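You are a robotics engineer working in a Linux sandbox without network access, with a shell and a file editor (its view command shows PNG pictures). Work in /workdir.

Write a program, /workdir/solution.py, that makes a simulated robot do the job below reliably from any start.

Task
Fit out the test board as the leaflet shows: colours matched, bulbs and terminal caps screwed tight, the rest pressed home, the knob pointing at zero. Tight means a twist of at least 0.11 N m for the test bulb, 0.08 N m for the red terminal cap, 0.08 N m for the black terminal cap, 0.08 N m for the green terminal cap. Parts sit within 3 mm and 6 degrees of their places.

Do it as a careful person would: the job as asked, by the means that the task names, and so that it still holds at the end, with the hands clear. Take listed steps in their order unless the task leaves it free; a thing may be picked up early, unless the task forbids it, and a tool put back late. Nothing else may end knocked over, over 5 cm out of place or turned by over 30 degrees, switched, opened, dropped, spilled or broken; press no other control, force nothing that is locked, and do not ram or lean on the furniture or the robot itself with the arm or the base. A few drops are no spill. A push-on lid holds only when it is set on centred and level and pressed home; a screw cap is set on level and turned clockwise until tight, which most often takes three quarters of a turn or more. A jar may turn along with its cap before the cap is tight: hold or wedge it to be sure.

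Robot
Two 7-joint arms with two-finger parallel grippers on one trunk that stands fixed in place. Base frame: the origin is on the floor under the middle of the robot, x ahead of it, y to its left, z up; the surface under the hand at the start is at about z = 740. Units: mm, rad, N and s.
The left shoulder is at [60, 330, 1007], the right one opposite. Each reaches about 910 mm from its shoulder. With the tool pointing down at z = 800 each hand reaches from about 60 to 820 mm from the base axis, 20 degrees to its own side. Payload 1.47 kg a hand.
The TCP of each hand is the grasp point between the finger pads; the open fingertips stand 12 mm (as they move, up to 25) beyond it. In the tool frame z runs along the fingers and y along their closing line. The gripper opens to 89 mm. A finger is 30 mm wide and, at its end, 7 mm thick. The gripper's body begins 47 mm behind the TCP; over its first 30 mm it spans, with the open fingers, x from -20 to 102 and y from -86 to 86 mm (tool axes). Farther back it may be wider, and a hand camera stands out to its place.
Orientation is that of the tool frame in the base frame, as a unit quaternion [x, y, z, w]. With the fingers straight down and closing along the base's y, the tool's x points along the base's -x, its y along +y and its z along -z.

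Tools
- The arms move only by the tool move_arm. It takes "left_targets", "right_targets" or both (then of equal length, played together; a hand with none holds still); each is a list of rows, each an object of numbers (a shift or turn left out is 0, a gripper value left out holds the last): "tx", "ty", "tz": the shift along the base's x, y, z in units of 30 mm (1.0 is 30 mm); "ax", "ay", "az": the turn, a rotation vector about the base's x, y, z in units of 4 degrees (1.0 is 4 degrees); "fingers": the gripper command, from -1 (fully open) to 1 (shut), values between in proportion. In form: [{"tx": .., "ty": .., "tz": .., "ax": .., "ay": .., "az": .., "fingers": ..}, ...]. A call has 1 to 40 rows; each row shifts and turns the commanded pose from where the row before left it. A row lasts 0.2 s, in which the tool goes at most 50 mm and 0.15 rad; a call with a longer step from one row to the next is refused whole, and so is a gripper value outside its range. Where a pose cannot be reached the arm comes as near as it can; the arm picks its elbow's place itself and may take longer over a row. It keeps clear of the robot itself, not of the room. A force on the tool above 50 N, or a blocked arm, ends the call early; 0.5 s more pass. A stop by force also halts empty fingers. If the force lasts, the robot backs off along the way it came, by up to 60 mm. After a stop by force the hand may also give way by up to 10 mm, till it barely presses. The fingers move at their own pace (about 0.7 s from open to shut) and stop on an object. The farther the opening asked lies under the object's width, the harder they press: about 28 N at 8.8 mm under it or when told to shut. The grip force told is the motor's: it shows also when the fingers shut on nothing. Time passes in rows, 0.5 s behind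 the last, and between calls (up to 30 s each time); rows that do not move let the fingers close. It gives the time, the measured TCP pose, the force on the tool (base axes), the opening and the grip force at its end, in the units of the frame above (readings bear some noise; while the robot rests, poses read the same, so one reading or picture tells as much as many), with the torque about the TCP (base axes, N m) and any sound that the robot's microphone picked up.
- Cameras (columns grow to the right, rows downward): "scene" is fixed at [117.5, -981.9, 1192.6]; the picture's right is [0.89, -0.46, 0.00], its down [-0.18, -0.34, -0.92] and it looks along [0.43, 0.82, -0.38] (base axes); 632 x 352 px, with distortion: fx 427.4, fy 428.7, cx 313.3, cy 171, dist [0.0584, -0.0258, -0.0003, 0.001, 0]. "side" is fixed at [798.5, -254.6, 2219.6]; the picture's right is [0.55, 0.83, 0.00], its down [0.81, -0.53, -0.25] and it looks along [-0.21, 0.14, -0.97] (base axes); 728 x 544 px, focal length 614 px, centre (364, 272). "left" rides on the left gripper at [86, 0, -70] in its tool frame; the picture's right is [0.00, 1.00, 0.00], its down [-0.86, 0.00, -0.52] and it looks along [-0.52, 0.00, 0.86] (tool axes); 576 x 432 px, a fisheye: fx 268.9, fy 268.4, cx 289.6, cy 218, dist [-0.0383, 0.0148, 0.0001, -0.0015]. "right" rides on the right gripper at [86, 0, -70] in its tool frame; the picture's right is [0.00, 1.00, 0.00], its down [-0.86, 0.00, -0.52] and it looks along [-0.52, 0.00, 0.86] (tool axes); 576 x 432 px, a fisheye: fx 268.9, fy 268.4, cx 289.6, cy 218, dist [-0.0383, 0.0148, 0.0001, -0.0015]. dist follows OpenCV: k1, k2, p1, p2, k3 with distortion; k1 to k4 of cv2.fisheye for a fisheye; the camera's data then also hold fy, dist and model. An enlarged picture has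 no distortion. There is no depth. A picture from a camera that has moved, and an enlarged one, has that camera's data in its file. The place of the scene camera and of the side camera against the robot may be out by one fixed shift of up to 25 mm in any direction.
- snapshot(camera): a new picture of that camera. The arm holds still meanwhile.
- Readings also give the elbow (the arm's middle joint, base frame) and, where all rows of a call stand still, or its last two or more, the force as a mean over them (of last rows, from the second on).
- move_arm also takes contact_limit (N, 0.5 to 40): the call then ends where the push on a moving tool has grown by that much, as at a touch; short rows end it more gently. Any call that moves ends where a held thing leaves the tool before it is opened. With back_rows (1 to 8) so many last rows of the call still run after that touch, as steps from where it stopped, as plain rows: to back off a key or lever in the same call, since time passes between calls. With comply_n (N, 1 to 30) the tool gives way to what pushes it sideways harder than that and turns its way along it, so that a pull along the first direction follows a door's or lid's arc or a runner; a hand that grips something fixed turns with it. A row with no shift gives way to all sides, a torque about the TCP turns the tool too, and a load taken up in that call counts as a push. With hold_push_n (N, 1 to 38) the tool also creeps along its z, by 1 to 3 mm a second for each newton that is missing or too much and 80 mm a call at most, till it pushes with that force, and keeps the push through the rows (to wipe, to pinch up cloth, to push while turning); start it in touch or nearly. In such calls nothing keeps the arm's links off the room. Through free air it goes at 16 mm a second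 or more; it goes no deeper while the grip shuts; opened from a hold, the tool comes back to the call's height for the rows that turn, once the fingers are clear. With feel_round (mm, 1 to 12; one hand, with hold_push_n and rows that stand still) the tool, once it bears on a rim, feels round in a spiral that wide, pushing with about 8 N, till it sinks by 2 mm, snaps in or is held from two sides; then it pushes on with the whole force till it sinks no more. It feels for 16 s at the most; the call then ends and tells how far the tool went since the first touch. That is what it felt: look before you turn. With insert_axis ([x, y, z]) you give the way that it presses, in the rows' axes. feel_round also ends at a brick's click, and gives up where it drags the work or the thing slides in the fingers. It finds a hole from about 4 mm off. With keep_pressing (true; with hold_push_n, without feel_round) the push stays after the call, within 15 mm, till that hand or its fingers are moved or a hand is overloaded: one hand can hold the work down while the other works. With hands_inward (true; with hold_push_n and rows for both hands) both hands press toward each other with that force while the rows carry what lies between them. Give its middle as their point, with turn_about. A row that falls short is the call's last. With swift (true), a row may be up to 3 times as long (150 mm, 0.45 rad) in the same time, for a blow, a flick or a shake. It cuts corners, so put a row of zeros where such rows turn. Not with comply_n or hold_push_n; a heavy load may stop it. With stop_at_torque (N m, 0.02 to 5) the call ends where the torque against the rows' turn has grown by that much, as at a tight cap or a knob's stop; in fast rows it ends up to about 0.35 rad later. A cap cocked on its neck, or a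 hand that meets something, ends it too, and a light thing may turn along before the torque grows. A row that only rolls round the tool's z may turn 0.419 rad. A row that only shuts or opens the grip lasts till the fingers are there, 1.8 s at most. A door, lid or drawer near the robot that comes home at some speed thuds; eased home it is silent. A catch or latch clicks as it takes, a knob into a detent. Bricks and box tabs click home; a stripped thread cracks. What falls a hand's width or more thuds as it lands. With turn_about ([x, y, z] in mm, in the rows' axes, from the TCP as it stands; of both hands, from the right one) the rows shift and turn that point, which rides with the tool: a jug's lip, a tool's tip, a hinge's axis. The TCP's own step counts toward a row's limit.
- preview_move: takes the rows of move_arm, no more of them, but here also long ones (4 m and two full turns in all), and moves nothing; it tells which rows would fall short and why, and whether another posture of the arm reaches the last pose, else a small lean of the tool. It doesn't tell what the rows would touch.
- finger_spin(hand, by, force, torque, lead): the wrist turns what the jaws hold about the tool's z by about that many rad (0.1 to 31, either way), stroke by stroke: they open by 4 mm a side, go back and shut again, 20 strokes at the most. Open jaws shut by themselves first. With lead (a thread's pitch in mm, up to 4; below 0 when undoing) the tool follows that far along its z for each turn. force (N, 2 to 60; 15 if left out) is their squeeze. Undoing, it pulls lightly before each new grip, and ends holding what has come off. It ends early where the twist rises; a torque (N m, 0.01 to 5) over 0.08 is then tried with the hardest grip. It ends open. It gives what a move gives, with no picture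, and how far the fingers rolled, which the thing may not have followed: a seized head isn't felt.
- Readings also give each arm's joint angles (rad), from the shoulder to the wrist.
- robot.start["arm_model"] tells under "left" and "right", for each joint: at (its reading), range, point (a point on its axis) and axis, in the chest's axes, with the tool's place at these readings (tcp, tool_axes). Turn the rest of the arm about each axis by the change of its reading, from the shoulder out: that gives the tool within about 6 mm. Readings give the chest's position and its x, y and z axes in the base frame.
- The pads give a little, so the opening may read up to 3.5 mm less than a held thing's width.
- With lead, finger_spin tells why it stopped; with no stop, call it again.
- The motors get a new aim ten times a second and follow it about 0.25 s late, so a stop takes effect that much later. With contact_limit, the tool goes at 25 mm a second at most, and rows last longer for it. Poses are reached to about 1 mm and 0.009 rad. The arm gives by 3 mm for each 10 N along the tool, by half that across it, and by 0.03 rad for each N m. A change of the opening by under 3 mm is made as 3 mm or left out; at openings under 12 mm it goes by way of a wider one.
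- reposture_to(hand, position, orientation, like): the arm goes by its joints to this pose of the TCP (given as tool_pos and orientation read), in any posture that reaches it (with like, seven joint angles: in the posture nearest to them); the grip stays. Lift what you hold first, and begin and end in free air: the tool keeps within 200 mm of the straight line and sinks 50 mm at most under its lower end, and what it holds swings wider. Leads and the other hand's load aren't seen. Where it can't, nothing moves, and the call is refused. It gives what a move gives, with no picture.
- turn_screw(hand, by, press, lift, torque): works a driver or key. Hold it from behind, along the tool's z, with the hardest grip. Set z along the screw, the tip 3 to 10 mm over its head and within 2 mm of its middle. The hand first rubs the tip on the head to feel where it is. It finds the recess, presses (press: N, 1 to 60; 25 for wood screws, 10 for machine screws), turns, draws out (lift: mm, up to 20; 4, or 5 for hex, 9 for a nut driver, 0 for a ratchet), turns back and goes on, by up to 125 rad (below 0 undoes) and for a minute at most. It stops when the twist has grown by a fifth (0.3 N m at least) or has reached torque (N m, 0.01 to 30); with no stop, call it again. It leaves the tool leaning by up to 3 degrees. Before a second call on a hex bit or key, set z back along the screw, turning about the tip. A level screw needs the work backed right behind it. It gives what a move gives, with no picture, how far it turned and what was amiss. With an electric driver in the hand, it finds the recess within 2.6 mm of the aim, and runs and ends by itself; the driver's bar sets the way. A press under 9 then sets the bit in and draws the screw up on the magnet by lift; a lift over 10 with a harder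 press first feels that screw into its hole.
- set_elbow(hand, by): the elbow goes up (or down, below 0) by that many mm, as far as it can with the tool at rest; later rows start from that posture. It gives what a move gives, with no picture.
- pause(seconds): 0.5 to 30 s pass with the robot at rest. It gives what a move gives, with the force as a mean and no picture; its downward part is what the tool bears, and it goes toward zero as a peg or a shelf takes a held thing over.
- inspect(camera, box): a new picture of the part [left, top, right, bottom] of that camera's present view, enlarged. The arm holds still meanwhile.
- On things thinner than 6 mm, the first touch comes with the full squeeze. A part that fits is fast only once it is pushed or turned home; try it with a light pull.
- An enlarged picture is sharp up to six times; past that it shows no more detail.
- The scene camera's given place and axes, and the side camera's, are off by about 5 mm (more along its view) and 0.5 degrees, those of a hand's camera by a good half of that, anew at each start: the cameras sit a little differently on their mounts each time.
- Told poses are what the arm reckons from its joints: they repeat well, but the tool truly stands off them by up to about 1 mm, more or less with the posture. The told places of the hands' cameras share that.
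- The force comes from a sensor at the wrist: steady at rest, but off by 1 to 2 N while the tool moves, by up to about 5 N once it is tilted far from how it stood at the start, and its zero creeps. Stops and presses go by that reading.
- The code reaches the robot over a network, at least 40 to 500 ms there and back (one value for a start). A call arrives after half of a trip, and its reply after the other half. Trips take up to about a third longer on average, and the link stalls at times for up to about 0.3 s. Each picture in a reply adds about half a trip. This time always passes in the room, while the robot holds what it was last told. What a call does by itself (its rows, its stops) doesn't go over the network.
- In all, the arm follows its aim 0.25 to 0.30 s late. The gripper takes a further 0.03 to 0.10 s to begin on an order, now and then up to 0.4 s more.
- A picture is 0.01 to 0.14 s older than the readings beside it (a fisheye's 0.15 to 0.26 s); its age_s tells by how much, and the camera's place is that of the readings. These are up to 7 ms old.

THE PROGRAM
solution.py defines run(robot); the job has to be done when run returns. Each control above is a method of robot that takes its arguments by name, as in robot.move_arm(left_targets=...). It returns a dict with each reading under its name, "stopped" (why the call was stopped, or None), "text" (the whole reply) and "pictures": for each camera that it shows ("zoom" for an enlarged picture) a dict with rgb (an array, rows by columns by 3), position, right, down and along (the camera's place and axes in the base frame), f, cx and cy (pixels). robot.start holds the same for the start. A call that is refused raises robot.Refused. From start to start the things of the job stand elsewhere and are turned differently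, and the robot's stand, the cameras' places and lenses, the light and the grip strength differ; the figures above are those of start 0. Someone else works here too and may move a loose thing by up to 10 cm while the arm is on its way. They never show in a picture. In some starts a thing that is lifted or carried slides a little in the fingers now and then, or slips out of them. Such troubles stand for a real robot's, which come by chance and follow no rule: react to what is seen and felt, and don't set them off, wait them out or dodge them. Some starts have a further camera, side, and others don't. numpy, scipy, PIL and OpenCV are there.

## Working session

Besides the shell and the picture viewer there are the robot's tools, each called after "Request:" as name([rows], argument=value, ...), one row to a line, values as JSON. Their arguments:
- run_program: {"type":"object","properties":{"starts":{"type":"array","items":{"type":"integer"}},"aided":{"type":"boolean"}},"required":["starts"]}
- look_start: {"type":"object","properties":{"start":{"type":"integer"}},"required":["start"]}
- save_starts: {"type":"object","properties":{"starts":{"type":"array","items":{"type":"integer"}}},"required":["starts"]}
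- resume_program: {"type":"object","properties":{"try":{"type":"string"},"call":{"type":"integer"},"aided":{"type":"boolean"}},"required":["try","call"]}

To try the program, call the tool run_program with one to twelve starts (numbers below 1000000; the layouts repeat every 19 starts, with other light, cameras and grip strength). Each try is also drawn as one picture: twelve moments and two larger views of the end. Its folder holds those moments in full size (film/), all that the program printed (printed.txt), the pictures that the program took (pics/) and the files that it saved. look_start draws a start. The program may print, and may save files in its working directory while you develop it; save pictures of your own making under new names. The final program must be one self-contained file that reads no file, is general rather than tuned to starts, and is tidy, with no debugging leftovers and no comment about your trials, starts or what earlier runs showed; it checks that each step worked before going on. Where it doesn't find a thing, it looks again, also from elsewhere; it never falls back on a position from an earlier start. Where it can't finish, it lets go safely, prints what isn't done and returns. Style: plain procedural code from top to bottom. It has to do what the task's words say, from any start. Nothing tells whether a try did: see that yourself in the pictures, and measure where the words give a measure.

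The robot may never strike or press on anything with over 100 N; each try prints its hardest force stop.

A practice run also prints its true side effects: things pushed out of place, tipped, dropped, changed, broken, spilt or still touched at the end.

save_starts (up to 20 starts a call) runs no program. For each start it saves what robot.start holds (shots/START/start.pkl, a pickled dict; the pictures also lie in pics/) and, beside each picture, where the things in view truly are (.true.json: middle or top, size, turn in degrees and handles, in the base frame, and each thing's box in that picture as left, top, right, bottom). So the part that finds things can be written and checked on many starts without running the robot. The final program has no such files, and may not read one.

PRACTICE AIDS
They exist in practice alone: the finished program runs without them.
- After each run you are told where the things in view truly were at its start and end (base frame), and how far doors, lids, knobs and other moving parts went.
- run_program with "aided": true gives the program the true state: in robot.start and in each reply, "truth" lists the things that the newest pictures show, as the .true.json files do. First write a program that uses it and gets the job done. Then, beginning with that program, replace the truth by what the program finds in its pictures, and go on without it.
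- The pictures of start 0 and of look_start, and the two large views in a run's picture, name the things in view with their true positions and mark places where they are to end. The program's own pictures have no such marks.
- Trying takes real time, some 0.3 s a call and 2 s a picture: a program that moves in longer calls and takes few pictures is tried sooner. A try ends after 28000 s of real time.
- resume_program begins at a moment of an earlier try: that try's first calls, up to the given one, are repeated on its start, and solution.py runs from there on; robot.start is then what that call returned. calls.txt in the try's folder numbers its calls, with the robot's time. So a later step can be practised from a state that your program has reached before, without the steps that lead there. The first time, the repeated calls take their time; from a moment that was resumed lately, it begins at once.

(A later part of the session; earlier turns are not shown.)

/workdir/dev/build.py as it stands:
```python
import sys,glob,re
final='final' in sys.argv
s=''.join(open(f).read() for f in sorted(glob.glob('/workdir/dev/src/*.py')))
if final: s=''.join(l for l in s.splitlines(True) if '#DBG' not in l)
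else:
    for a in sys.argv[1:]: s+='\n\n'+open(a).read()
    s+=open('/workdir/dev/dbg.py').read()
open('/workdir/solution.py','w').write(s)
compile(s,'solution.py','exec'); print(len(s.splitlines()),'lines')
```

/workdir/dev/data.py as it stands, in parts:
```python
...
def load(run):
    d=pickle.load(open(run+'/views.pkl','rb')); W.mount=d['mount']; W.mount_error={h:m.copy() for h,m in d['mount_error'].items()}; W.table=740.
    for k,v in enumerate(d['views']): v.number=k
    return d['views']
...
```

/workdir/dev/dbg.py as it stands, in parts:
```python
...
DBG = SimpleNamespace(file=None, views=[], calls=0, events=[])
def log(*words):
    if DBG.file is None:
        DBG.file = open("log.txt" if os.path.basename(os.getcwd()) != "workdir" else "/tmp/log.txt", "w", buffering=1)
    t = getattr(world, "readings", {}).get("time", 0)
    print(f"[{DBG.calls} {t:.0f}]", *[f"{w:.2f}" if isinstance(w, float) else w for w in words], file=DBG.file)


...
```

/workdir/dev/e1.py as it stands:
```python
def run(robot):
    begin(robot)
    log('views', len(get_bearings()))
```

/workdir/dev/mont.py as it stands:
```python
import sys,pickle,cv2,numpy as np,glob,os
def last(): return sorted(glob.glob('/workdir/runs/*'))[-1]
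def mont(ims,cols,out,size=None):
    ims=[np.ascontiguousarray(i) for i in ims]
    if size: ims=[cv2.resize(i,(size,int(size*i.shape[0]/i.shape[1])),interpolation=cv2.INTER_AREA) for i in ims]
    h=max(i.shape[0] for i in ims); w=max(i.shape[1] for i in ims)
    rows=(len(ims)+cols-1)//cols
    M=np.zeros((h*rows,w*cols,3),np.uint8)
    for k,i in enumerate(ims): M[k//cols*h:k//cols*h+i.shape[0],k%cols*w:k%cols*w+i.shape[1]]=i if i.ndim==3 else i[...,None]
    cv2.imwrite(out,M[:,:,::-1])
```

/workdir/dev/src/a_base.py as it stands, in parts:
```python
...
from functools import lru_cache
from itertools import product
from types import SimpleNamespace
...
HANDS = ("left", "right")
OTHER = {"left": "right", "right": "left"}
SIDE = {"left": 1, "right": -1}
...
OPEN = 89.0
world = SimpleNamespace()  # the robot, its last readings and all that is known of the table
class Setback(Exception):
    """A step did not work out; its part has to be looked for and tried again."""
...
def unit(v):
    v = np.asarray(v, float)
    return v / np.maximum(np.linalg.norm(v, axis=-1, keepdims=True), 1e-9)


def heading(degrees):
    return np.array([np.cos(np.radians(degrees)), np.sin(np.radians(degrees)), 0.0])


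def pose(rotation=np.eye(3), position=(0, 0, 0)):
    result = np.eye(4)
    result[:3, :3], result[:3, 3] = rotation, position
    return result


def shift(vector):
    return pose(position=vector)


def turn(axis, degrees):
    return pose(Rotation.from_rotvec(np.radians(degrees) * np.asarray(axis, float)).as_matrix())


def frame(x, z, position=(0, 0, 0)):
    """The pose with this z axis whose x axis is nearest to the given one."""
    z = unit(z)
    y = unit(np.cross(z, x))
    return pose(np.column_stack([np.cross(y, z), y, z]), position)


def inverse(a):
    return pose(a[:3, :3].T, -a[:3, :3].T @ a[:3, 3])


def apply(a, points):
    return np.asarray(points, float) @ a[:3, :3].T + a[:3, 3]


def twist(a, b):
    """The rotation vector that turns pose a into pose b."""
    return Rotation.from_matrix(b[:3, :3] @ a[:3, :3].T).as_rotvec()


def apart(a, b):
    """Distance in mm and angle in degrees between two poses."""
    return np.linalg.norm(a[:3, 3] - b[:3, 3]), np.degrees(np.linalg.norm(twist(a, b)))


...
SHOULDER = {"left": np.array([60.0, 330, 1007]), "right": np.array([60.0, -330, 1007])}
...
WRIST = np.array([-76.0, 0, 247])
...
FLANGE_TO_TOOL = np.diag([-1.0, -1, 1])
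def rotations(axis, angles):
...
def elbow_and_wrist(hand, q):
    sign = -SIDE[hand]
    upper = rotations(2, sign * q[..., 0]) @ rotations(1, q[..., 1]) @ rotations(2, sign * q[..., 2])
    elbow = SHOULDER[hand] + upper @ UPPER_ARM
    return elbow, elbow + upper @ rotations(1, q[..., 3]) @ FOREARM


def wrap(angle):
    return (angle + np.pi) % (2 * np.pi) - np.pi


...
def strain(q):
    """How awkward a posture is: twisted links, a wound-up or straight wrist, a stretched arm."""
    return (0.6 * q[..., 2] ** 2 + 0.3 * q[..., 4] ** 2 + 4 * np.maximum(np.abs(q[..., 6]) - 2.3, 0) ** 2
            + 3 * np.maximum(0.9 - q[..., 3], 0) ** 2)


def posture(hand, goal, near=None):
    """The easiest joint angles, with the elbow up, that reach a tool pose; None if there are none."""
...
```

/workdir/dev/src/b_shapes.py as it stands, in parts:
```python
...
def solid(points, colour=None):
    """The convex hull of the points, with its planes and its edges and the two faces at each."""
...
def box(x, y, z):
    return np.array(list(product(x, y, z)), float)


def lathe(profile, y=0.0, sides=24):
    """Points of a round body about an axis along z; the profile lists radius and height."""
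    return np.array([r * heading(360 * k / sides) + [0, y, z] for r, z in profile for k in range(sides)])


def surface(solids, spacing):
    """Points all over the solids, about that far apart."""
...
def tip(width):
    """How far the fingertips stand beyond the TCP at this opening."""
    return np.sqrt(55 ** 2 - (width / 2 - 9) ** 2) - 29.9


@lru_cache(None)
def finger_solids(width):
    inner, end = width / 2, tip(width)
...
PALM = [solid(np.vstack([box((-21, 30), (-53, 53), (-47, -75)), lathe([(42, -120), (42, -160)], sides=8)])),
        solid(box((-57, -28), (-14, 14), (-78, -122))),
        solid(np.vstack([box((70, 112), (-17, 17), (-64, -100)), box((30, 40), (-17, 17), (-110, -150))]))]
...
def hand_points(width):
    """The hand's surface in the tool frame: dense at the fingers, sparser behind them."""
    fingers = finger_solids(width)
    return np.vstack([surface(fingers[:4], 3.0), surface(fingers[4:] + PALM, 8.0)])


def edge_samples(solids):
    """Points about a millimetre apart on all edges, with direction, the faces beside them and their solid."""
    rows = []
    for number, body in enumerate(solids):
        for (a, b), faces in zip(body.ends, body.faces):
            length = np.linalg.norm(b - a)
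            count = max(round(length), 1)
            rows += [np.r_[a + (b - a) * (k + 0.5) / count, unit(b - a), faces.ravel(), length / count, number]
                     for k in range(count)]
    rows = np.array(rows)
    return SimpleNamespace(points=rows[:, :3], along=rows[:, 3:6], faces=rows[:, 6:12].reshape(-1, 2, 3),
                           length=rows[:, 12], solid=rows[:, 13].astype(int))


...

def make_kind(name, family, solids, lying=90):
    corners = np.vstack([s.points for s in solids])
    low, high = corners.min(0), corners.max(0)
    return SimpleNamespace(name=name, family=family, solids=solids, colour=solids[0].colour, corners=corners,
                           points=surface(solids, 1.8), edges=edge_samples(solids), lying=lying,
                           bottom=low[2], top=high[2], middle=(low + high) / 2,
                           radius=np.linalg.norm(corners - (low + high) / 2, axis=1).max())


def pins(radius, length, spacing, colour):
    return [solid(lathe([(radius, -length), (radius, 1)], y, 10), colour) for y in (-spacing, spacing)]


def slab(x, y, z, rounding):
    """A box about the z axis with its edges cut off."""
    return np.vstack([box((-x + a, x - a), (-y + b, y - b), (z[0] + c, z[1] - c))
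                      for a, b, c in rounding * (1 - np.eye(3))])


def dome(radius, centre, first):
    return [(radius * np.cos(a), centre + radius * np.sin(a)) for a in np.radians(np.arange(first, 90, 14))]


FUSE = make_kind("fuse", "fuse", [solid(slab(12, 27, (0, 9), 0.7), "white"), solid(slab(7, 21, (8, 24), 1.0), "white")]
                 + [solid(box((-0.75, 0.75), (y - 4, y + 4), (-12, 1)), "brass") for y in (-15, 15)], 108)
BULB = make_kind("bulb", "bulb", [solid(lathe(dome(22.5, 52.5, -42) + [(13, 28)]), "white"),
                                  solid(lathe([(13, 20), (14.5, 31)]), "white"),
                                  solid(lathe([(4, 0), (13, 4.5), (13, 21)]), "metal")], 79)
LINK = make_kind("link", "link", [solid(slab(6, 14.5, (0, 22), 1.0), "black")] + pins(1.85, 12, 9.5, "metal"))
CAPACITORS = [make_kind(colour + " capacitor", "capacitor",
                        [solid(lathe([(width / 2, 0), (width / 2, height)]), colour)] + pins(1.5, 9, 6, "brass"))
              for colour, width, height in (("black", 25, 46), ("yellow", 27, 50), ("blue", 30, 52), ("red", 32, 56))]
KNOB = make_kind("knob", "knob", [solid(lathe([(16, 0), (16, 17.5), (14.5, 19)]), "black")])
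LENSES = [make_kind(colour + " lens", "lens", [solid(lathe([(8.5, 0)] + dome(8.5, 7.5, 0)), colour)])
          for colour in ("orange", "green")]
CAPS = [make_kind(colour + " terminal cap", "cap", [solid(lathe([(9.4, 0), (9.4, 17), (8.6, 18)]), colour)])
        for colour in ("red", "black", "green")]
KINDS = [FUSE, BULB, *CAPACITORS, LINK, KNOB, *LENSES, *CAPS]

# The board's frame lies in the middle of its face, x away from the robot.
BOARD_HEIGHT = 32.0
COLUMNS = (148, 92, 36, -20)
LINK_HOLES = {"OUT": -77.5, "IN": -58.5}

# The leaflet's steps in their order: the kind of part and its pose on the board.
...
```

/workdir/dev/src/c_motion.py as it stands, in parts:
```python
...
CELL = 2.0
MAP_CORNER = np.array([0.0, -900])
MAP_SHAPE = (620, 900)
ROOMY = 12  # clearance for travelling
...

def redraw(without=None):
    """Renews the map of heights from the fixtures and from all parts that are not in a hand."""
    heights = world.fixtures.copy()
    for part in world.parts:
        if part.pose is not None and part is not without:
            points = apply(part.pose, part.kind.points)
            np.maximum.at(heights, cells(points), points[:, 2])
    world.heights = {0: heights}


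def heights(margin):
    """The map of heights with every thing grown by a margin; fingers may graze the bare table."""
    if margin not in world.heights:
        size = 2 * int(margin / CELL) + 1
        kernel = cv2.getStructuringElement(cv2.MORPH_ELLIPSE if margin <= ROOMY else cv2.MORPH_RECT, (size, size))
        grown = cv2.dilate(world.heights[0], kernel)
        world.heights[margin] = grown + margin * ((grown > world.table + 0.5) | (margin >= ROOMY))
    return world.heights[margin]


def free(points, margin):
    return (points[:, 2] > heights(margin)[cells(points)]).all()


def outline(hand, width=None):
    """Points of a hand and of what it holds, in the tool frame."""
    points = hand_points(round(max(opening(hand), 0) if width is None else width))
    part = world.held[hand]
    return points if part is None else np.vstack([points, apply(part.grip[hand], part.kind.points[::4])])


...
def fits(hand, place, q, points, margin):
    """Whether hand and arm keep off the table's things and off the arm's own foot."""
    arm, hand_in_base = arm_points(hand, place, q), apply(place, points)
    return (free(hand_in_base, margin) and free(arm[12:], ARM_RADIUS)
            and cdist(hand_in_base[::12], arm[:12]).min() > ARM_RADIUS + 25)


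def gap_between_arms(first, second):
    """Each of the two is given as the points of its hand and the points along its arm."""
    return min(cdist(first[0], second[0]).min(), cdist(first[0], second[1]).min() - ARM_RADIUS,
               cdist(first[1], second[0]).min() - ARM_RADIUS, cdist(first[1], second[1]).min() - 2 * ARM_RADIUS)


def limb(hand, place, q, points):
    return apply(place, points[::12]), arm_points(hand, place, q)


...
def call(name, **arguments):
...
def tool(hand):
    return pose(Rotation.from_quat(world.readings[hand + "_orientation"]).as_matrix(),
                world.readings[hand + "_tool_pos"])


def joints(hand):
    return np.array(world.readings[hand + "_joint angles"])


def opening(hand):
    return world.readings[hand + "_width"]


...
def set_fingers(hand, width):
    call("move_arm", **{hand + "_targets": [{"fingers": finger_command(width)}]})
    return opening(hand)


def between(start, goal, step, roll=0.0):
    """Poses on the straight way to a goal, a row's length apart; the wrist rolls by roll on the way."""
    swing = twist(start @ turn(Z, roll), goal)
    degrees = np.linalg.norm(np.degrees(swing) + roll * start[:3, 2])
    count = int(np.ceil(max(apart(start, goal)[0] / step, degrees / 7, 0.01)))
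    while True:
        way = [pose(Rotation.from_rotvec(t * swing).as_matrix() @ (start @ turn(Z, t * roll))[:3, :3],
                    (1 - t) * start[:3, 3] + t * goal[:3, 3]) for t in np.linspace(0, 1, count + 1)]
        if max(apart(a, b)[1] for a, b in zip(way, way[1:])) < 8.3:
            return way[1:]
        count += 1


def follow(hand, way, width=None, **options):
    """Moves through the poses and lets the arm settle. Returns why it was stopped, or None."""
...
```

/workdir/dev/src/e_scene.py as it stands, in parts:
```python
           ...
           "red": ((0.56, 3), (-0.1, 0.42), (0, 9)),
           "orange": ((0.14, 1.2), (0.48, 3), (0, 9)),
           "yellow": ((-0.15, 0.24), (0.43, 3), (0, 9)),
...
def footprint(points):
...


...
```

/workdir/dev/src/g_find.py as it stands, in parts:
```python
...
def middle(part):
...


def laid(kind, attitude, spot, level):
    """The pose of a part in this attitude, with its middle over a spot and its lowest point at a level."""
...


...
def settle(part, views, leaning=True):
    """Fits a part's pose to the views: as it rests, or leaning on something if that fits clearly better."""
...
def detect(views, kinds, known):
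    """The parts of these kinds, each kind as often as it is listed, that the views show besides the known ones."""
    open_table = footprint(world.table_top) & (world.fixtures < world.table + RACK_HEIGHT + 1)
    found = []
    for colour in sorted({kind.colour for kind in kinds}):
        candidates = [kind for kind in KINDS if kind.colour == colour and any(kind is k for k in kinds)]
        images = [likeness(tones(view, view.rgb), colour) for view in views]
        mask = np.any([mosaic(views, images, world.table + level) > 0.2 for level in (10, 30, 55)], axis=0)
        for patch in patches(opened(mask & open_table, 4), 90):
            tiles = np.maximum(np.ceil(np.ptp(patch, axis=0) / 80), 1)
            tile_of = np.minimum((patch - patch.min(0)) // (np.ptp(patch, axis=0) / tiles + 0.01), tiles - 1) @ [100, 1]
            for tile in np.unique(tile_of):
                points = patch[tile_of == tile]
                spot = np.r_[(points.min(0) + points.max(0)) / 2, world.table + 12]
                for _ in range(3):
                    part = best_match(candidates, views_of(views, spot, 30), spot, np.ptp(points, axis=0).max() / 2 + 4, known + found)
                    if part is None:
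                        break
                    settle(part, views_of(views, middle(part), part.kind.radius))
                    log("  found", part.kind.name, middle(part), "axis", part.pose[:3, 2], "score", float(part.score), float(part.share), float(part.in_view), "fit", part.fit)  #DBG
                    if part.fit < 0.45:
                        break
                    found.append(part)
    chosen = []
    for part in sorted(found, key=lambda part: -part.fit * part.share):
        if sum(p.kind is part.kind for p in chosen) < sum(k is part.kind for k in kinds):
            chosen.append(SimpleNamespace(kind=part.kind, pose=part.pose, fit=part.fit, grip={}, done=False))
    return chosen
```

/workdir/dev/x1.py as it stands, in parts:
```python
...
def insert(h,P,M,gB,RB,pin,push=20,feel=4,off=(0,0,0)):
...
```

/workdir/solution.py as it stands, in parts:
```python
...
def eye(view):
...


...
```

```bash
cd /workdir && python3 - <<'E'
import pickle
for n in range(19):
    s=pickle.load(open(f'shots/{n}/start.pkl','rb')); print(n,s['chest position'],s['left_tool_pos'],s['right_tool_pos'],s['left_joint angles'],s['right_joint angles'])
E
python3 - <<'E'
import re
p='/workdir/dev/src/a_base.py'; s=open(p).read()
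s=s.replace('''def wrap(angle):''','''def tool_at(hand, q):
    links = [rotations(1, angle) if k % 2 else rotations(2, -SIDE[hand] * angle) for k, angle in enumerate(q)]
    link6 = np.linalg.multi_dot(links[:6])
    return pose(link6 @ links[6] @ FLANGE_TO_TOOL, elbow_and_wrist(hand, q)[1] + link6 @ WRIST)


def wrap(angle):''')
open(p,'w').write(s)
p='/workdir/dev/src/c_motion.py'; s=open(p).read()
i=s.index('def between(')
s=s[:i]+'''def between(start, goal, step):
    """Poses on the straight way to a goal, no more than a step or a row's turn apart."""
    distance, angle = apart(start, goal)
    swing = twist(start, goal)
    return [pose(Rotation.from_rotvec(t * swing).as_matrix() @ start[:3, :3], (1 - t) * start[:3, 3] + t * goal[:3, 3])
            for t in np.linspace(0, 1, int(max(distance / step, angle / 7)) + 2)[1:]]


def straight(hand, goal, step=30.0, **options):
    """Moves straight to a pose and lets the arm settle. Returns why it was stopped, or None."""
    way = between(tool(hand), goal, step)
    rows = [dict(zip(("tx", "ty", "tz", "ax", "ay", "az"),
                     np.r_[(b[:3, 3] - a[:3, 3]) / 30, np.degrees(twist(a, b)) / 4].tolist()))
            for a, b in zip([tool(hand)] + way, way)] + [{}, {}]
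    for first in range(0, len(rows), 40):
        stopped = call("move_arm", **{hand + "_targets": rows[first:first + 40]}, **options)["stopped"]
        if stopped:
            return stopped
    return None


def swing(hand, goal, q):
    """Moves by the joints to a pose. Returns why it was stopped or refused, or None."""
    log("swing", hand, goal[:3, 3], "dq", q - joints(hand))  #DBG
    try:
        return call("reposture_to", hand=hand, position=goal[:3, 3].tolist(), like=q.tolist(),
                    orientation=Rotation.from_matrix(goal[:3, :3]).as_quat().tolist())["stopped"]
    except world.robot.Refused as refusal:
        log("refused", refusal)  #DBG
        return str(refusal)


def passable(hand, way, margin):
    """Whether a hand can pass through these poses and postures while the other holds still."""
    points, other = outline(hand), OTHER[hand]
    still = limb(other, tool(other), joints(other), outline(other))
    least_gap = min(35, gap_between_arms(limb(hand, tool(hand), joints(hand), points), still) - 3)
    return (all(fits(hand, place, q, points, margin) for place, q in way)
            and all(gap_between_arms(limb(hand, place, q, points), still) > least_gap for place, q in way))


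def can_slide(hand, start, goal, margin):
    """Whether the straight way is clear; start and goal are a pose and its posture each."""
    way = between(start[0], goal[0], 15)
    return passable(hand, list(zip(way, np.linspace(start[1], goal[1], len(way) + 1)[1:])), margin)


def can_swing(hand, start, goal):
    """Whether the even move of all joints is clear, and keeps so near the line that the arm will take it."""
    count = int((np.abs(goal[1] - start[1]) * [700, 700, 700, 600, 300, 300, 130]).max() / 20) + 3
    way = [(tool_at(hand, q), q) for q in np.linspace(start[1], goal[1], count)]
    track = np.array([place[:3, 3] for place, _ in way])
    return (np.linalg.norm(track - np.linspace(track[0], track[-1], count), axis=1).max() < 160
            and track[:, 2].min() > track[[0, -1], 2].min() - 30 and passable(hand, way, ROOMY))


def raised(hand, stop, level):
    """A pose and its posture lifted to a level, and drawn toward the shoulder if the arm needs that."""
    place, q = stop
    inward = unit((SHOULDER[hand] - place[:3, 3]) * [1, 1, 0])
    for back in (0, 30, 70, 120) if level > place[2, 3] + 5 else ():
        lifted = shift((level - place[2, 3]) * Z + back * inward) @ place
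        lifted_q = posture(hand, lifted, q)
        if lifted_q is not None:
            return lifted, lifted_q
    return stop


def halfway(hand, start, goal):
    """The pose and posture midway on the line between two others, or None."""
    q = (start[1] + goal[1]) / 2
    place = pose(tool_at(hand, q)[:3, :3], (start[0][:3, 3] + goal[0][:3, 3]) / 2)
    q = posture(hand, place, q)
    return None if q is None else (place, q)


def next_leg(hand, goal):
    """The first leg of a clear way to a goal: the pose, and the posture if it is to go by the joints.

    Short ways go straight. Others go up, across by the joints, perhaps by way of a further stop, and down.
    """
    here, ideal = (tool(hand), joints(hand)), posture(hand, tool(hand), joints(hand))
    end = goal, posture(hand, goal, here[1])
    short = (end[1] is not None and apart(here[0], goal)[1] < 30 and np.linalg.norm((goal - here[0])[:2, 3]) < 260
             and can_slide(hand, here, end, ROOMY if np.linalg.norm((goal - here[0])[:2, 3]) > 40 else 2))
    if short and (ideal is None or np.abs(ideal - here[1]).max() < 0.7 or not free(apply(here[0], outline(hand)), 40)):
        return goal, None
    end = goal, posture(hand, goal)
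    for detour, rise in product(range(4), (0, 150, 200, 250, 300)) if end[1] is not None else ():
        up, over = (raised(hand, stop, world.table + rise) for stop in (here, end))
        stops = [[], [halfway(hand, up, over)], [rest_stop(hand)], [rest_stop(hand, 0)]][detour] + [over]
        if (stops[0] is not None and all(can_swing(hand, a, b) for a, b in zip([up] + stops, stops))
                and can_slide(hand, over, end, 2) and can_slide(hand, here, up, -ROOMY)):
            return stops[0] if up is here else (up[0], None)
    return (goal, None) if short else None


def travel(hand, goal, width=None):
    """Takes a hand through free air to a goal, with the other hand out of the way if need be."""
    if width is not None and abs(opening(hand) - width) > 2:
        set_fingers(hand, width)
    for _ in range(8):
        leg = next_leg(hand, goal)
        if leg is None and world.held[OTHER[hand]] is None and not resting(OTHER[hand]) and goal is not REST[hand]:
            rest(OTHER[hand])
            leg = next_leg(hand, goal)
        if leg is None:
            raise Setback("there is no clear way for the " + hand + " hand")
        if straight(hand, leg[0]) if leg[1] is None else swing(hand, *leg):
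            raise Setback("the " + hand + " hand was stopped on its way")
        distance, angle = apart(tool(hand), goal)
        if distance < 3 and angle < 1.5:
            return
    raise Setback("the " + hand + " hand did not get there")


def beside_shoulder(hand, bearing):
    outward = heading(SIDE[hand] * bearing)
    return frame(outward, -Z, SHOULDER[hand] + 370 * outward)


REST = {hand: beside_shoulder(hand, 35) for hand in HANDS}


def rest_stop(hand, bearing=35):
    return beside_shoulder(hand, bearing), posture(hand, beside_shoulder(hand, bearing))


def resting(hand):
    return apart(tool(hand), REST[hand])[0] < 20


def rest(hand):
    if not resting(hand):
        travel(hand, REST[hand])
'''
s=s.replace('''def heights(margin):
    """The map of heights with every thing grown by a margin; fingers may graze the bare table."""
    if margin not in world.heights:
''','''def heights(margin):
    """The map of heights with every thing grown by a margin; fingers may graze the bare table."""
    if margin not in world.heights:
''')
open(p,'w').write(s)
E
```

```text
0 [-0.1, -0.1, 1007.0] [379.1, 97.1, 1105.6] [432.7, -163.9, 1052.6] [0.873, -0.279, -0.202, 1.925, -0.056, 1.491, -2.459] [1.487, -0.424, -0.883, 2.039, -0.328, 1.391, -2.431]
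1 [-0.1, -0.1, 1007.2] [385.0, 73.7, 1055.4] [463.5, -309.2, 1010.0] [0.695, -0.223, -0.024, 2.023, -0.005, 1.342, -2.468] [1.236, -0.508, -0.991, 2.152, -0.435, 1.311, -2.716]
2 [-0.0, -0.2, 1007.1] [458.6, 60.9, 1007.1] [474.7, -336.2, 1043.3] [0.508, 0.016, 0.087, 1.908, -0.002, 1.22, -2.546] [-1.265, -0.494, 1.018, 2.032, 0.422, 1.401, 2.759]
3 [-0.1, 0.1, 1007.2] [432.3, 164.5, 1007.2] [425.5, -182.3, 1049.2] [0.686, -0.239, -0.244, 2.168, -0.061, 1.206, -2.67] [1.45, -0.492, -0.857, 2.086, -0.372, 1.403, -2.423]
4 [0.0, -0.1, 1007.0] [383.1, 260.1, 1110.0] [385.3, -71.6, 1098.1] [0.789, -0.545, -0.407, 2.084, -0.206, 1.566, -2.704] [0.642, -0.209, 0.024, 1.888, 0.005, 1.463, -2.475]
5 [0.0, -0.2, 1007.1] [431.4, 168.5, 1016.3] [432.2, -166.6, 1023.7] [0.686, -0.251, -0.248, 2.154, -0.065, 1.232, -2.674] [1.442, -0.41, -0.878, 2.119, -0.323, 1.307, -2.445]
6 [0.1, -0.0, 1006.9] [406.7, 221.1, 1032.6] [441.5, -138.3, 1019.2] [0.653, -0.41, -0.291, 2.236, -0.119, 1.304, -2.724] [1.456, -0.284, -0.887, 2.07, -0.23, 1.264, -2.484]
7 [0.1, -0.0, 1007.1] [423.5, 326.3, 1033.5] [509.3, -92.3, 1029.7] [0.93, -0.56, -0.728, 2.218, -0.37, 1.374, -2.784] [0.119, 0.106, 0.389, 1.742, -0.042, 1.3, -2.625]
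8 [-0.0, 0.2, 1007.0] [373.2, 273.3, 1076.6] [458.1, -61.6, 1015.5] [1.396, -0.899, -0.747, 2.182, -0.564, 1.684, -2.339] [0.501, 0.009, 0.093, 1.892, -0.002, 1.243, -2.55]
9 [0.0, 0.1, 1007.0] [369.6, 130.5, 1088.4] [543.4, -303.2, 1011.6] [1.063, -0.407, -0.389, 2.058, -0.152, 1.464, -2.419] [1.815, -0.539, -1.48, 1.857, -0.548, 1.372, -2.672]
10 [0.1, 0.0, 1007.0] [360.9, 151.2, 1095.3] [438.8, -148.2, 1034.3] [1.07, -0.476, -0.403, 2.084, -0.18, 1.501, -2.421] [1.454, -0.332, -0.876, 2.051, -0.262, 1.316, -2.47]
11 [-0.0, -0.1, 1007.1] [279.3, 665.5, 1034.0] [487.2, -74.0, 1010.9] [-0.651, -0.279, -0.302, 2.122, -0.084, 1.285, 2.227] [0.218, 0.073, 0.333, 1.833, -0.024, 1.239, -2.583]
12 [0.1, -0.1, 1007.1] [391.3, 247.4, 1094.0] [382.2, -85.4, 1106.9] [1.18, -0.63, -0.653, 2.096, -0.365, 1.571, -2.513] [0.773, -0.244, -0.106, 1.894, -0.026, 1.491, -2.468]
13 [0.0, -0.1, 1006.9] [441.8, 138.1, 1048.6] [415.0, -204.2, 1061.7] [0.841, -0.187, -0.342, 1.995, -0.065, 1.325, -2.62] [1.398, -0.564, -0.808, 2.098, -0.4, 1.464, -2.424]
14 [0.1, -0.2, 1006.9] [403.2, 227.1, 1064.5] [433.4, -162.3, 1059.1] [0.639, -0.429, -0.278, 2.159, -0.115, 1.398, -2.737] [1.487, -0.414, -0.878, 2.016, -0.319, 1.407, -2.436]
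15 [0.1, 0.0, 1007.0] [389.0, 250.5, 1051.2] [527.4, -85.9, 1018.9] [1.412, -0.815, -0.803, 2.215, -0.553, 1.564, -2.34] [0.054, 0.187, 0.473, 1.686, -0.089, 1.29, -2.599]
16 [-0.1, 0.1, 1007.1] [364.3, 285.8, 1100.9] [382.7, -79.4, 1079.9] [1.408, -0.934, -0.709, 2.126, -0.565, 1.777, -2.334] [0.757, -0.237, -0.084, 1.965, -0.019, 1.414, -2.464]
17 [0.0, 0.1, 1007.0] [412.6, 209.0, 1031.8] [416.4, -203.8, 1058.4] [0.665, -0.375, -0.283, 2.21, -0.106, 1.295, -2.712] [1.4, -0.56, -0.815, 2.103, -0.401, 1.456, -2.423]
18 [-0.1, -0.0, 1006.9] [420.0, 194.4, 1016.5] [451.8, -102.4, 1043.5] [1.36, -0.499, -0.829, 2.201, -0.375, 1.312, -2.445] [0.51, -0.091, 0.016, 1.922, 0.0, 1.309, -2.616]
```

```bash
cd /workdir && python3 - <<'E'
import re
p='/workdir/dev/src/c_motion.py'; s=open(p).read()
s=s.replace("can_slide(hand, here, up, -ROOMY)","can_slide(hand, here, up, None)")
s=s.replace('''    """Whether a hand can pass through these poses and postures while the other holds still."""''','''    """Whether a hand can pass through these poses and postures while the other holds still.

    With no margin given, only the other arm is in question, as on the way straight up.
    """''')
s=s.replace("return (all(fits(hand, place, q, points, margin) for place, q in way)","return (all(margin is None or fits(hand, place, q, points, margin) for place, q in way)")
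open(p,'w').write(s)
E
python3 dev/build.py dev/e1.py; python3 - <<'E'
import sys; sys.path.insert(0,'/workdir/dev')
import pickle
from mont import mont
L=pickle.load(open('/workdir/runs/010_start0/log.pkl','rb'))
print([l['tag'] for l in L])
mont([l['pic']['rgb'] for l in L][3:],5,'/workdir/pics/a.png',300)
E
```

```text
1199 lines
['A holds', 'A sees', 'B sees', 'done', 'knob', 'done', 'lens', 'done', 'cap', 'cap on', 'done', 'yellow', 'A holds', 'A sees', 'B sees', 'bulb on', 'done']
```

View /workdir/pics/a.png

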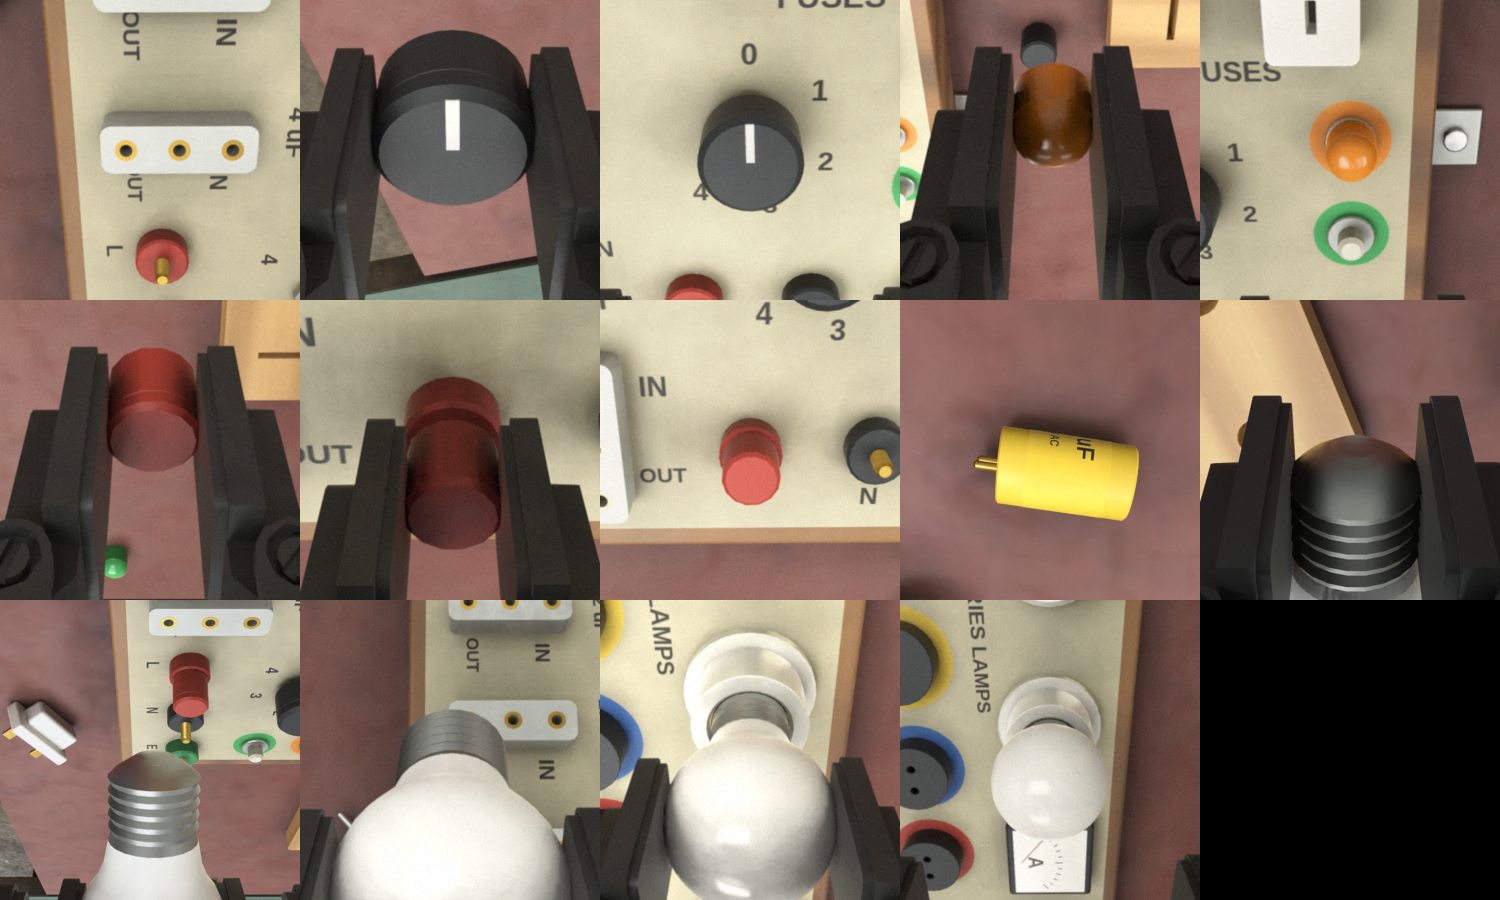

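```bash
cd /workdir && python3 - <<'E'
p='/workdir/dev/src/b_shapes.py'; s=open(p).read()
old=s[s.index('def make_kind('):s.index('def pins(')]
new='''def make_kind(name, family, solids, shank, hold, entry, waists, lying=90):
    """Heights on the axis: a hand that passes the part on keeps under shank, one that sets it in comes down to
    hold, one that only moves it takes a waist. Entry is how far above its seat it first meets it."""
    corners = np.vstack([s.points for s in solids])
    low, high = corners.min(0), corners.max(0)
    return SimpleNamespace(name=name, family=family, solids=solids, colour=solids[0].colour, corners=corners,
                           points=surface(solids, 1.8), edges=edge_samples(solids), lying=lying,
                           shank=shank, hold=hold, entry=entry, waists=waists, round=family not in ("fuse", "link"),
                           small=high[2] < 20, bottom=low[2], top=high[2], middle=(low + high) / 2,
                           radius=np.linalg.norm(corners - (low + high) / 2, axis=1).max())


'''
s=s.replace(old,new)
old=s[s.index('FUSE = make_kind'):s.index('KINDS = [')]
new='''FUSE = make_kind("fuse", "fuse",
                 [solid(slab(12, 27, (0, 9), 0.7), "white"), solid(slab(7, 21, (8, 24), 1.0), "white")]
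                 + [solid(box((-0.75, 0.75), (y - 4, y + 4), (-12, 1)), "brass") for y in (-15, 15)],
                 shank=9, hold=11, entry=12, waists=[4.5], lying=108)
BULB = make_kind("bulb", "bulb",
                 [solid(lathe(dome(22.5, 52.5, -42) + [(13, 28)]), "white"),
                  solid(lathe([(13, 20), (14.5, 31)]), "white"), solid(lathe([(4, 0), (13, 4.5), (13, 21)]), "metal")],
                 shank=22, hold=44, entry=12, waists=[52.5, 10], lying=79)
LINK = make_kind("link", "link", [solid(slab(6, 14.5, (0, 22), 1.0), "black")] + pins(1.85, 12, 9.5, "metal"),
                 shank=9, hold=4, entry=12, waists=[11, 6, 16])
CAPACITORS = [make_kind(colour + " capacitor", "capacitor",
                        [solid(lathe([(width / 2, 0), (width / 2, height)]), colour)] + pins(1.5, 9, 6, "brass"),
                        shank=height - 26, hold=height - 24, entry=9, waists=[height / 2, 9, height - 9])
              for colour, width, height in (("black", 25, 46), ("yellow", 27, 50), ("blue", 30, 52), ("red", 32, 56))]
KNOB = make_kind("knob", "knob", [solid(lathe([(16, 0), (16, 17.5), (14.5, 19)]), "black")],
                 shank=7, hold=4, entry=10.5, waists=[9])
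LENSES = [make_kind(colour + " lens", "lens", [solid(lathe([(8.5, 0)] + dome(8.5, 7.5, 0)), colour)],
                    shank=3, hold=2.5, entry=8.3, waists=[5]) for colour in ("orange", "green")]
CAPS = [make_kind(colour + " terminal cap", "cap", [solid(lathe([(9.4, 0), (9.4, 17), (8.6, 18)]), colour)],
                  shank=7, hold=5, entry=3.6, waists=[9]) for colour in ("red", "black", "green")]
'''
s=s.replace(old,new)
open(p,'w').write(s)

p='/workdir/dev/src/c_motion.py'; s=open(p).read()
old=s[s.index('def straight('):s.index('def swing(')]
new='''def follow(hand, way, **options):
    """Moves through the poses and lets the arm settle. Returns why it was stopped, or None."""
    rows = [dict(zip(("tx", "ty", "tz", "ax", "ay", "az"),
                     np.r_[(b[:3, 3] - a[:3, 3]) / 30, np.degrees(twist(a, b)) / 4].tolist()))
            for a, b in zip([tool(hand)] + way, way)] + [{}, {}]
    for first in range(0, len(rows), 40):
        stopped = call("move_arm", **{hand + "_targets": rows[first:first + 40]}, **options)["stopped"]
        if stopped:
            return stopped
    return None


def straight(hand, goal, step=30.0):
    return follow(hand, between(tool(hand), goal, step))


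def approach(hand, goal, along, limit=5, slowly=5):
    """Goes to a pose along a direction, the last millimetres slowly, and stops at a touch.

    Returns how far short of the pose it is.
    """
    distance = (goal - tool(hand))[:3, 3] @ along
    lined_up, near = (shift(-back * along) @ goal for back in (max(distance - 15, slowly), slowly))
    way = between(tool(hand), lined_up, 5) + between(lined_up, near, 5) + between(near, goal, 1.3)
    follow(hand, way, contact_limit=limit)
    return (goal - tool(hand))[:3, 3] @ along


'''
s=s.replace(old,new)
open(p,'w').write(s)
E
cat > dev/src/h_plan.py <<'E'


# ---------------------------------------------------------------- choosing grasps and places
# A grasp's use is "axial" (from the top, ready to set the part in), "side" (by the shank, camera toward the
# pins, ready to pass it on) or "carry" (anyhow, only to lay it elsewhere). A grip is a part's pose in the tool frame.

STANDOFF = 65.0
SIDEWAYS = frame(-Z, -X)
FROM_ABOVE = frame(X, -Z)
LENGTHWISE = frame(Y, -X)
FINGER_ROOM = ((18, 4, 0), (12, 2, 3), (14, 0, 6), (7, 2, 9), (5, 0, 16))  # spare opening, margin, cost


def gripped(kind, tips):
    """The grip and the opening when the middle of the fingertips has this pose in the part's frame."""
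    x, y, z = apply(inverse(tips), kind.points).T
    y = y[(np.abs(x) < 15) & (z < 0) & (z > -40)]
    if len(y) < 3:
        raise Setback("too little of the " + kind.name + " is left to take hold of")
    return inverse(tips @ shift([0, (y.max() + y.min()) / 2, -tip(np.ptp(y))])), np.ptp(y)


def facing(kind, place, direction):
    """The roll about a part's axis, as far as its shape is the same, that turns its x toward a direction."""
    x, y, _ = direction @ place[:3, :3]
    degrees = np.degrees(np.arctan2(y, x))
    return turn(Z, degrees if kind.round else 180 * round(degrees / 180))


def squared(part):
    """A part's pose with x up if it lies, and ahead if it stands."""
    return part.pose @ facing(part.kind, part.pose, Z if abs(part.pose[2, 2]) < 0.9 else X)


def attitudes(kind, use):
    """Orientations of the tool in a part's frame, each with a cost."""
    rolls = [turn(Z, roll) for roll in range(0, 360, 12 if kind.round else 180 if use == "side" else 90)]
    if use == "axial":
        return [(0, roll @ FROM_ABOVE) for roll in rolls]
    if use == "side":
        return [(6 + abs(pitch) / 2, roll @ SIDEWAYS @ turn(Y, pitch)) for roll in rolls for pitch in (0, -10, 10)]
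    return ([(0, roll @ SIDEWAYS @ turn(Y, pitch)) for roll in rolls for pitch in range(0, 360, 12)]
            + [(20 if kind is BULB else 8, turn(Z, roll) @ LENGTHWISE @ turn(Z, flip))
               for roll in range(0, 360, 12) for flip in (0, 180) if kind.family != "lens"])


def footholds(kind, use, attitude):
    """Poses of the fingertips in a part's frame, each with a cost, the cheapest first."""
    if use == "axial":
        return [(rise, shift((kind.hold + rise) * Z) @ attitude) for rise in (0, 2.5, 5)]
    heights = [kind.shank - 15] if use == "side" else kind.waists
    spots = product(enumerate(heights), (0,) if use == "side" else (0, -7, 7, -11.5, 11.5), (9, 6.5, 4.4, 3))
    return sorted(((2 * k + abs(across) / 3 + 12 / depth, shift(height * Z) @ attitude @ shift([across, 0, depth]))
                   for (k, height), across, depth in spots), key=lambda foothold: foothold[0])


def finger_room(place, width):
    """The cost and the opening with which the fingers can come to a pose and shut there, or None."""
    shut = apply(place, hand_points(round(width))[:TIP_POINTS]) - 1.2 * Z
    if free(shut, 0):
        for spare, margin, cost in FINGER_ROOM:
            if free(shut, margin) and free(apply(place, hand_points(round(width + spare))) - 1.2 * Z, margin):
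                return cost, min(width + spare, OPEN)
    return None


def effort(hand, place, before):
    """How hard it is for an arm to work at a pose, coming from the one before it; None if it cannot."""
    q = posture(hand, place)
    if q is None or posture(hand, before, q) is None or not fits(hand, place, q, PALM_POINTS, 4):
        return None
    return 4 * strain(q) + 2 * max(1.3 - q[3], 0) + 0.2 * abs(q[6])


def grasps(hand, part, use):
    """Yields the grasps of one use with which a hand can take a part, the more upright ones first."""
    own, options = squared(part), []
    for cost, attitude in attitudes(part.kind, use):
        _, closing, along = (own @ attitude)[2, :3]
        tilt, skew = np.degrees(np.arccos(np.clip(-along, -1, 1))), np.degrees(np.arcsin(min(abs(closing), 1)))
        if tilt < 62 and skew < 36:
            options.append((cost + tilt / 4 + skew / 3, attitude))
    for cost, attitude in sorted(options, key=lambda option: option[0]):
        if posture(hand, pose((own @ attitude)[:3, :3], middle(part)) @ shift(-25 * Z)) is None:
            continue
        best = None
        for extra, tips in footholds(part.kind, use, attitude):
            if (best is None or cost + extra < best.cost) and free(apply(own @ tips, 15 * np.array([X, -X])) - 1.2 * Z, -1):
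                grip, width = gripped(part.kind, tips)
                room = finger_room(own @ inverse(grip), width)
                if room is not None and (best is None or cost + extra + room[0] < best.cost):
                    best = SimpleNamespace(part=part, hand=hand, use=use, tool=inverse(grip), width=width,
                                           gap=room[1], cost=cost + extra + room[0])
        if best is not None:
            place = own @ best.tool
            work = effort(hand, place, place @ shift(-STANDOFF * Z))
            if work is not None:
                best.cost += work
                yield best


def grip_of(grasp):
    return inverse(squared(grasp.part) @ grasp.tool) @ grasp.part.pose


def next_seat(kind):
    return world.board @ next(seat for step_kind, seat in world.steps if step_kind is kind)


def seating(kind, hand, grip, width):
    """The cost and the part's pose for the easiest way to bring a part so gripped to its seat, or None."""
    options = []
    for roll in range(0, 360, {"knob": 360, "bulb": 30, "lens": 30, "cap": 30}.get(kind.family, 180)):
        seat = next_seat(kind) @ turn(Z, roll)
        place = seat @ inverse(grip)
        room, work = finger_room(place, width), effort(hand, place, shift(50 * Z) @ place)
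        if room is not None and work is not None:
            options.append((room[0] + work, seat))
    return min(options, key=lambda option: option[0], default=None)


def setting_hands(kind):
    """The hands that can set a part in once it has been passed to them, with the cost."""
    grip, width = gripped(kind, shift((kind.shank + 2.5) * Z) @ FROM_ABOVE)
    ways = {hand: seating(kind, hand, grip, width) for hand in HANDS}
    return {hand: way[0] for hand, way in ways.items() if way is not None}


def direct_grasp(part, setters):
    """The best grasp that brings a part to its seat without laying it down again, or None."""
    options = []
    for hand, cost in setters.items():
        options += [(cost + grasp.cost, grasp) for grasp in islice(grasps(OTHER[hand], part, "side"), 3)]
        for grasp in islice(grasps(hand, part, "axial"), 30):
            way = seating(part.kind, hand, grip_of(grasp), grasp.width)
            if way is not None:
                options.append((way[0] + grasp.cost, grasp))
    return min(options, key=lambda option: option[0], default=(0, None))[1]


def clearings(kind, near):
    """Bare spots on the table, the roomy ones that both arms reach first."""
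    bare = (world.heights[0] < world.table + 0.5) & footprint(world.table_top)
    room = CELL * cv2.distanceTransform(np.uint8(bare), cv2.DIST_L2, 5)[::7, ::7].ravel()
    spots = MAP_CORNER + CELL * np.indices(MAP_SHAPE)[:, ::7, ::7].reshape(2, -1).T
    reach = np.max([np.linalg.norm(spots - SHOULDER[hand][:2], axis=1) for hand in HANDS], axis=0)
    edge = spots[:, 0] - world.table_top[:, 0].min()
    cost = (np.maximum(kind.radius + 25 - room, 0) + np.maximum(reach - 620, 0) / 4 + np.maximum(65 - edge, 0) / 2
            + np.linalg.norm(spots - near[:2], axis=1) / 100)
    chosen = []
    for k in np.argsort(cost + 1000 * (room < 0.6 * kind.radius + 12))[:600]:
        if all(np.linalg.norm(spots[k] - spot) > 25 for spot in chosen):
            chosen.append(spots[k])
    return chosen[:40]


def better_place(kind, hand, grip, width, near):
    """A pose on the bare table where a hand can lay a part so gripped and from where it can go to its seat."""
    setters, best = setting_hands(kind), None
    toward_wrist = facing(kind, grip, -Z)
    ways = [turn(Y, kind.lying) @ turn(Z, 180) @ inverse(toward_wrist)] + [np.eye(4)] * bool(kind.small)
    for count, spot in enumerate(clearings(kind, near)):
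        if best is not None and best[0] < 12 + 2 * count:
            break
        for attitude, yaw in product(ways, range(0, 360, 30)):
            rest_pose = laid(kind, turn(Z, yaw) @ attitude, spot, world.table)
            place = rest_pose @ inverse(grip)
            if place[2, 2] > -0.4 or not free(apply(rest_pose, kind.points[::3]) + 0.5 * Z, 8):
                continue
            room = finger_room(shift(0.5 * Z) @ place, width)
            work = None if room is None else effort(hand, place, shift(45 * Z) @ place)
            onward = None if work is None else direct_grasp(SimpleNamespace(kind=kind, pose=rest_pose), setters)
            if onward is not None and (best is None or count + room[0] + work + onward.cost < best[0]):
                best = count + room[0] + work + onward.cost, rest_pose
    return None if best is None else best[1]


def carrying_grasp(part):
    """The best grasp with which a part can be moved to a better place, or None."""
    options = [grasp for hand in HANDS for grasp in islice(grasps(hand, part, "carry"), 12)]
    for grasp in sorted(options, key=lambda grasp: grasp.cost)[:8]:
        if better_place(part.kind, grasp.hand, grip_of(grasp), grasp.width, middle(part)) is not None:
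            return grasp
    return None


def loose_parts(kind=None):
    return [part for part in world.parts if part.pose is not None and not part.done and (kind is None or part.kind is kind)]


def choose_grasp(kind):
    """The grasp with which to go on: of a part of this kind if at all possible, else of one that is in its way."""
    wanted = sorted(loose_parts(kind), key=lambda part: part.setbacks)
    redraw(wanted)
    setters = setting_hands(kind)
    for find in (lambda part: direct_grasp(part, setters), carrying_grasp):
        options = []
        for part in wanted:
            redraw([part])
            options.append(find(part))
        options = [grasp for grasp in options if grasp is not None]
        if options:
            return min(options, key=lambda grasp: grasp.cost + 5 * grasp.part.setbacks)
    for part, neighbour in product(wanted, loose_parts()):
        if neighbour is not part and np.linalg.norm(middle(part) - middle(neighbour)) < 130:
            redraw([part, neighbour])
            if direct_grasp(part, setters) or carrying_grasp(part):
                redraw([neighbour])
                grasp = carrying_grasp(neighbour)
                if grasp is not None:
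                    return grasp
    return None
E
python3 - <<'E'
p='/workdir/dev/src/c_motion.py'; s=open(p).read()
s=s.replace('''def redraw(without=None):
    """Renews the map of heights from the fixtures and from all parts that are not in a hand."""''','''def redraw(without=()):
    """Renews the map of heights from the fixtures and from the parts that are not in a hand."""''')
s=s.replace("if part.pose is not None and part is not without:","if part.pose is not None and not any(part is other for other in without):")
open(p,'w').write(s)
p='/workdir/dev/src/h_plan.py'; s=open(p).read()
s=s.replace("and free(apply(own @ tips, 15 * np.array([X, -X])) - 1.2 * Z, -1):","and apply(own @ tips, [15 * X, -15 * X])[:, 2].min() > world.table + 1.2:")
s=s.replace("shut = apply(place, hand_points(round(width))[:TIP_POINTS]) - 1.2 * Z","shut = apply(place, pad_points(round(width))) - 1.2 * Z")
open(p,'w').write(s)
p='/workdir/dev/src/b_shapes.py'; s=open(p).read()
old=s[s.index('@lru_cache(None)\ndef hand_points'):s.index('def edge_samples')]
new='''PALM_POINTS = surface(PALM, 8.0)


@lru_cache(None)
def pad_points(width):
    return surface(finger_solids(width)[:4], 2.5)


@lru_cache(None)
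def hand_points(width):
    """The hand's surface in the tool frame: dense at the fingers, sparser behind them."""
    return np.vstack([pad_points(width), surface(finger_solids(min(width, OPEN))[4:], 6.0), PALM_POINTS])


'''
s=s.replace("\n\n"+old,"\n"+new).replace("sparser behind them.\"\"\"\n    return np.vstack([pad_points(width), surface(finger_solids(min(width, OPEN))[4:]","sparser behind them.\"\"\"\n    return np.vstack([pad_points(width), surface(finger_solids(width)[4:]")
open(p,'w').write(s)
p='/workdir/dev/src/a_base.py'; s=open(p).read()
s=s.replace("from itertools import product","from itertools import islice, product")
open(p,'w').write(s)
p='/workdir/dev/src/e_scene.py'; s=open(p).read()
s=s.replace('"orange": ((0.14, 1.2), (0.48, 3), (0, 9)),','"orange": ((0.12, 1.2), (0.4, 3), (0, 9)),')
open(p,'w').write(s)
p='/workdir/dev/src/g_find.py'; s=open(p).read()
s=s.replace("grip={}, done=False))","grip={}, done=False, setbacks=0))")
open(p,'w').write(s)
E
python3 dev/build.py dev/e1.py; python3 -c "
import solution as S
print(len(S.hand_points(40)),len(S.pad_points(40)),len(S.PALM_POINTS))"
```

```text
1441 lines
2900 1394 1064
```

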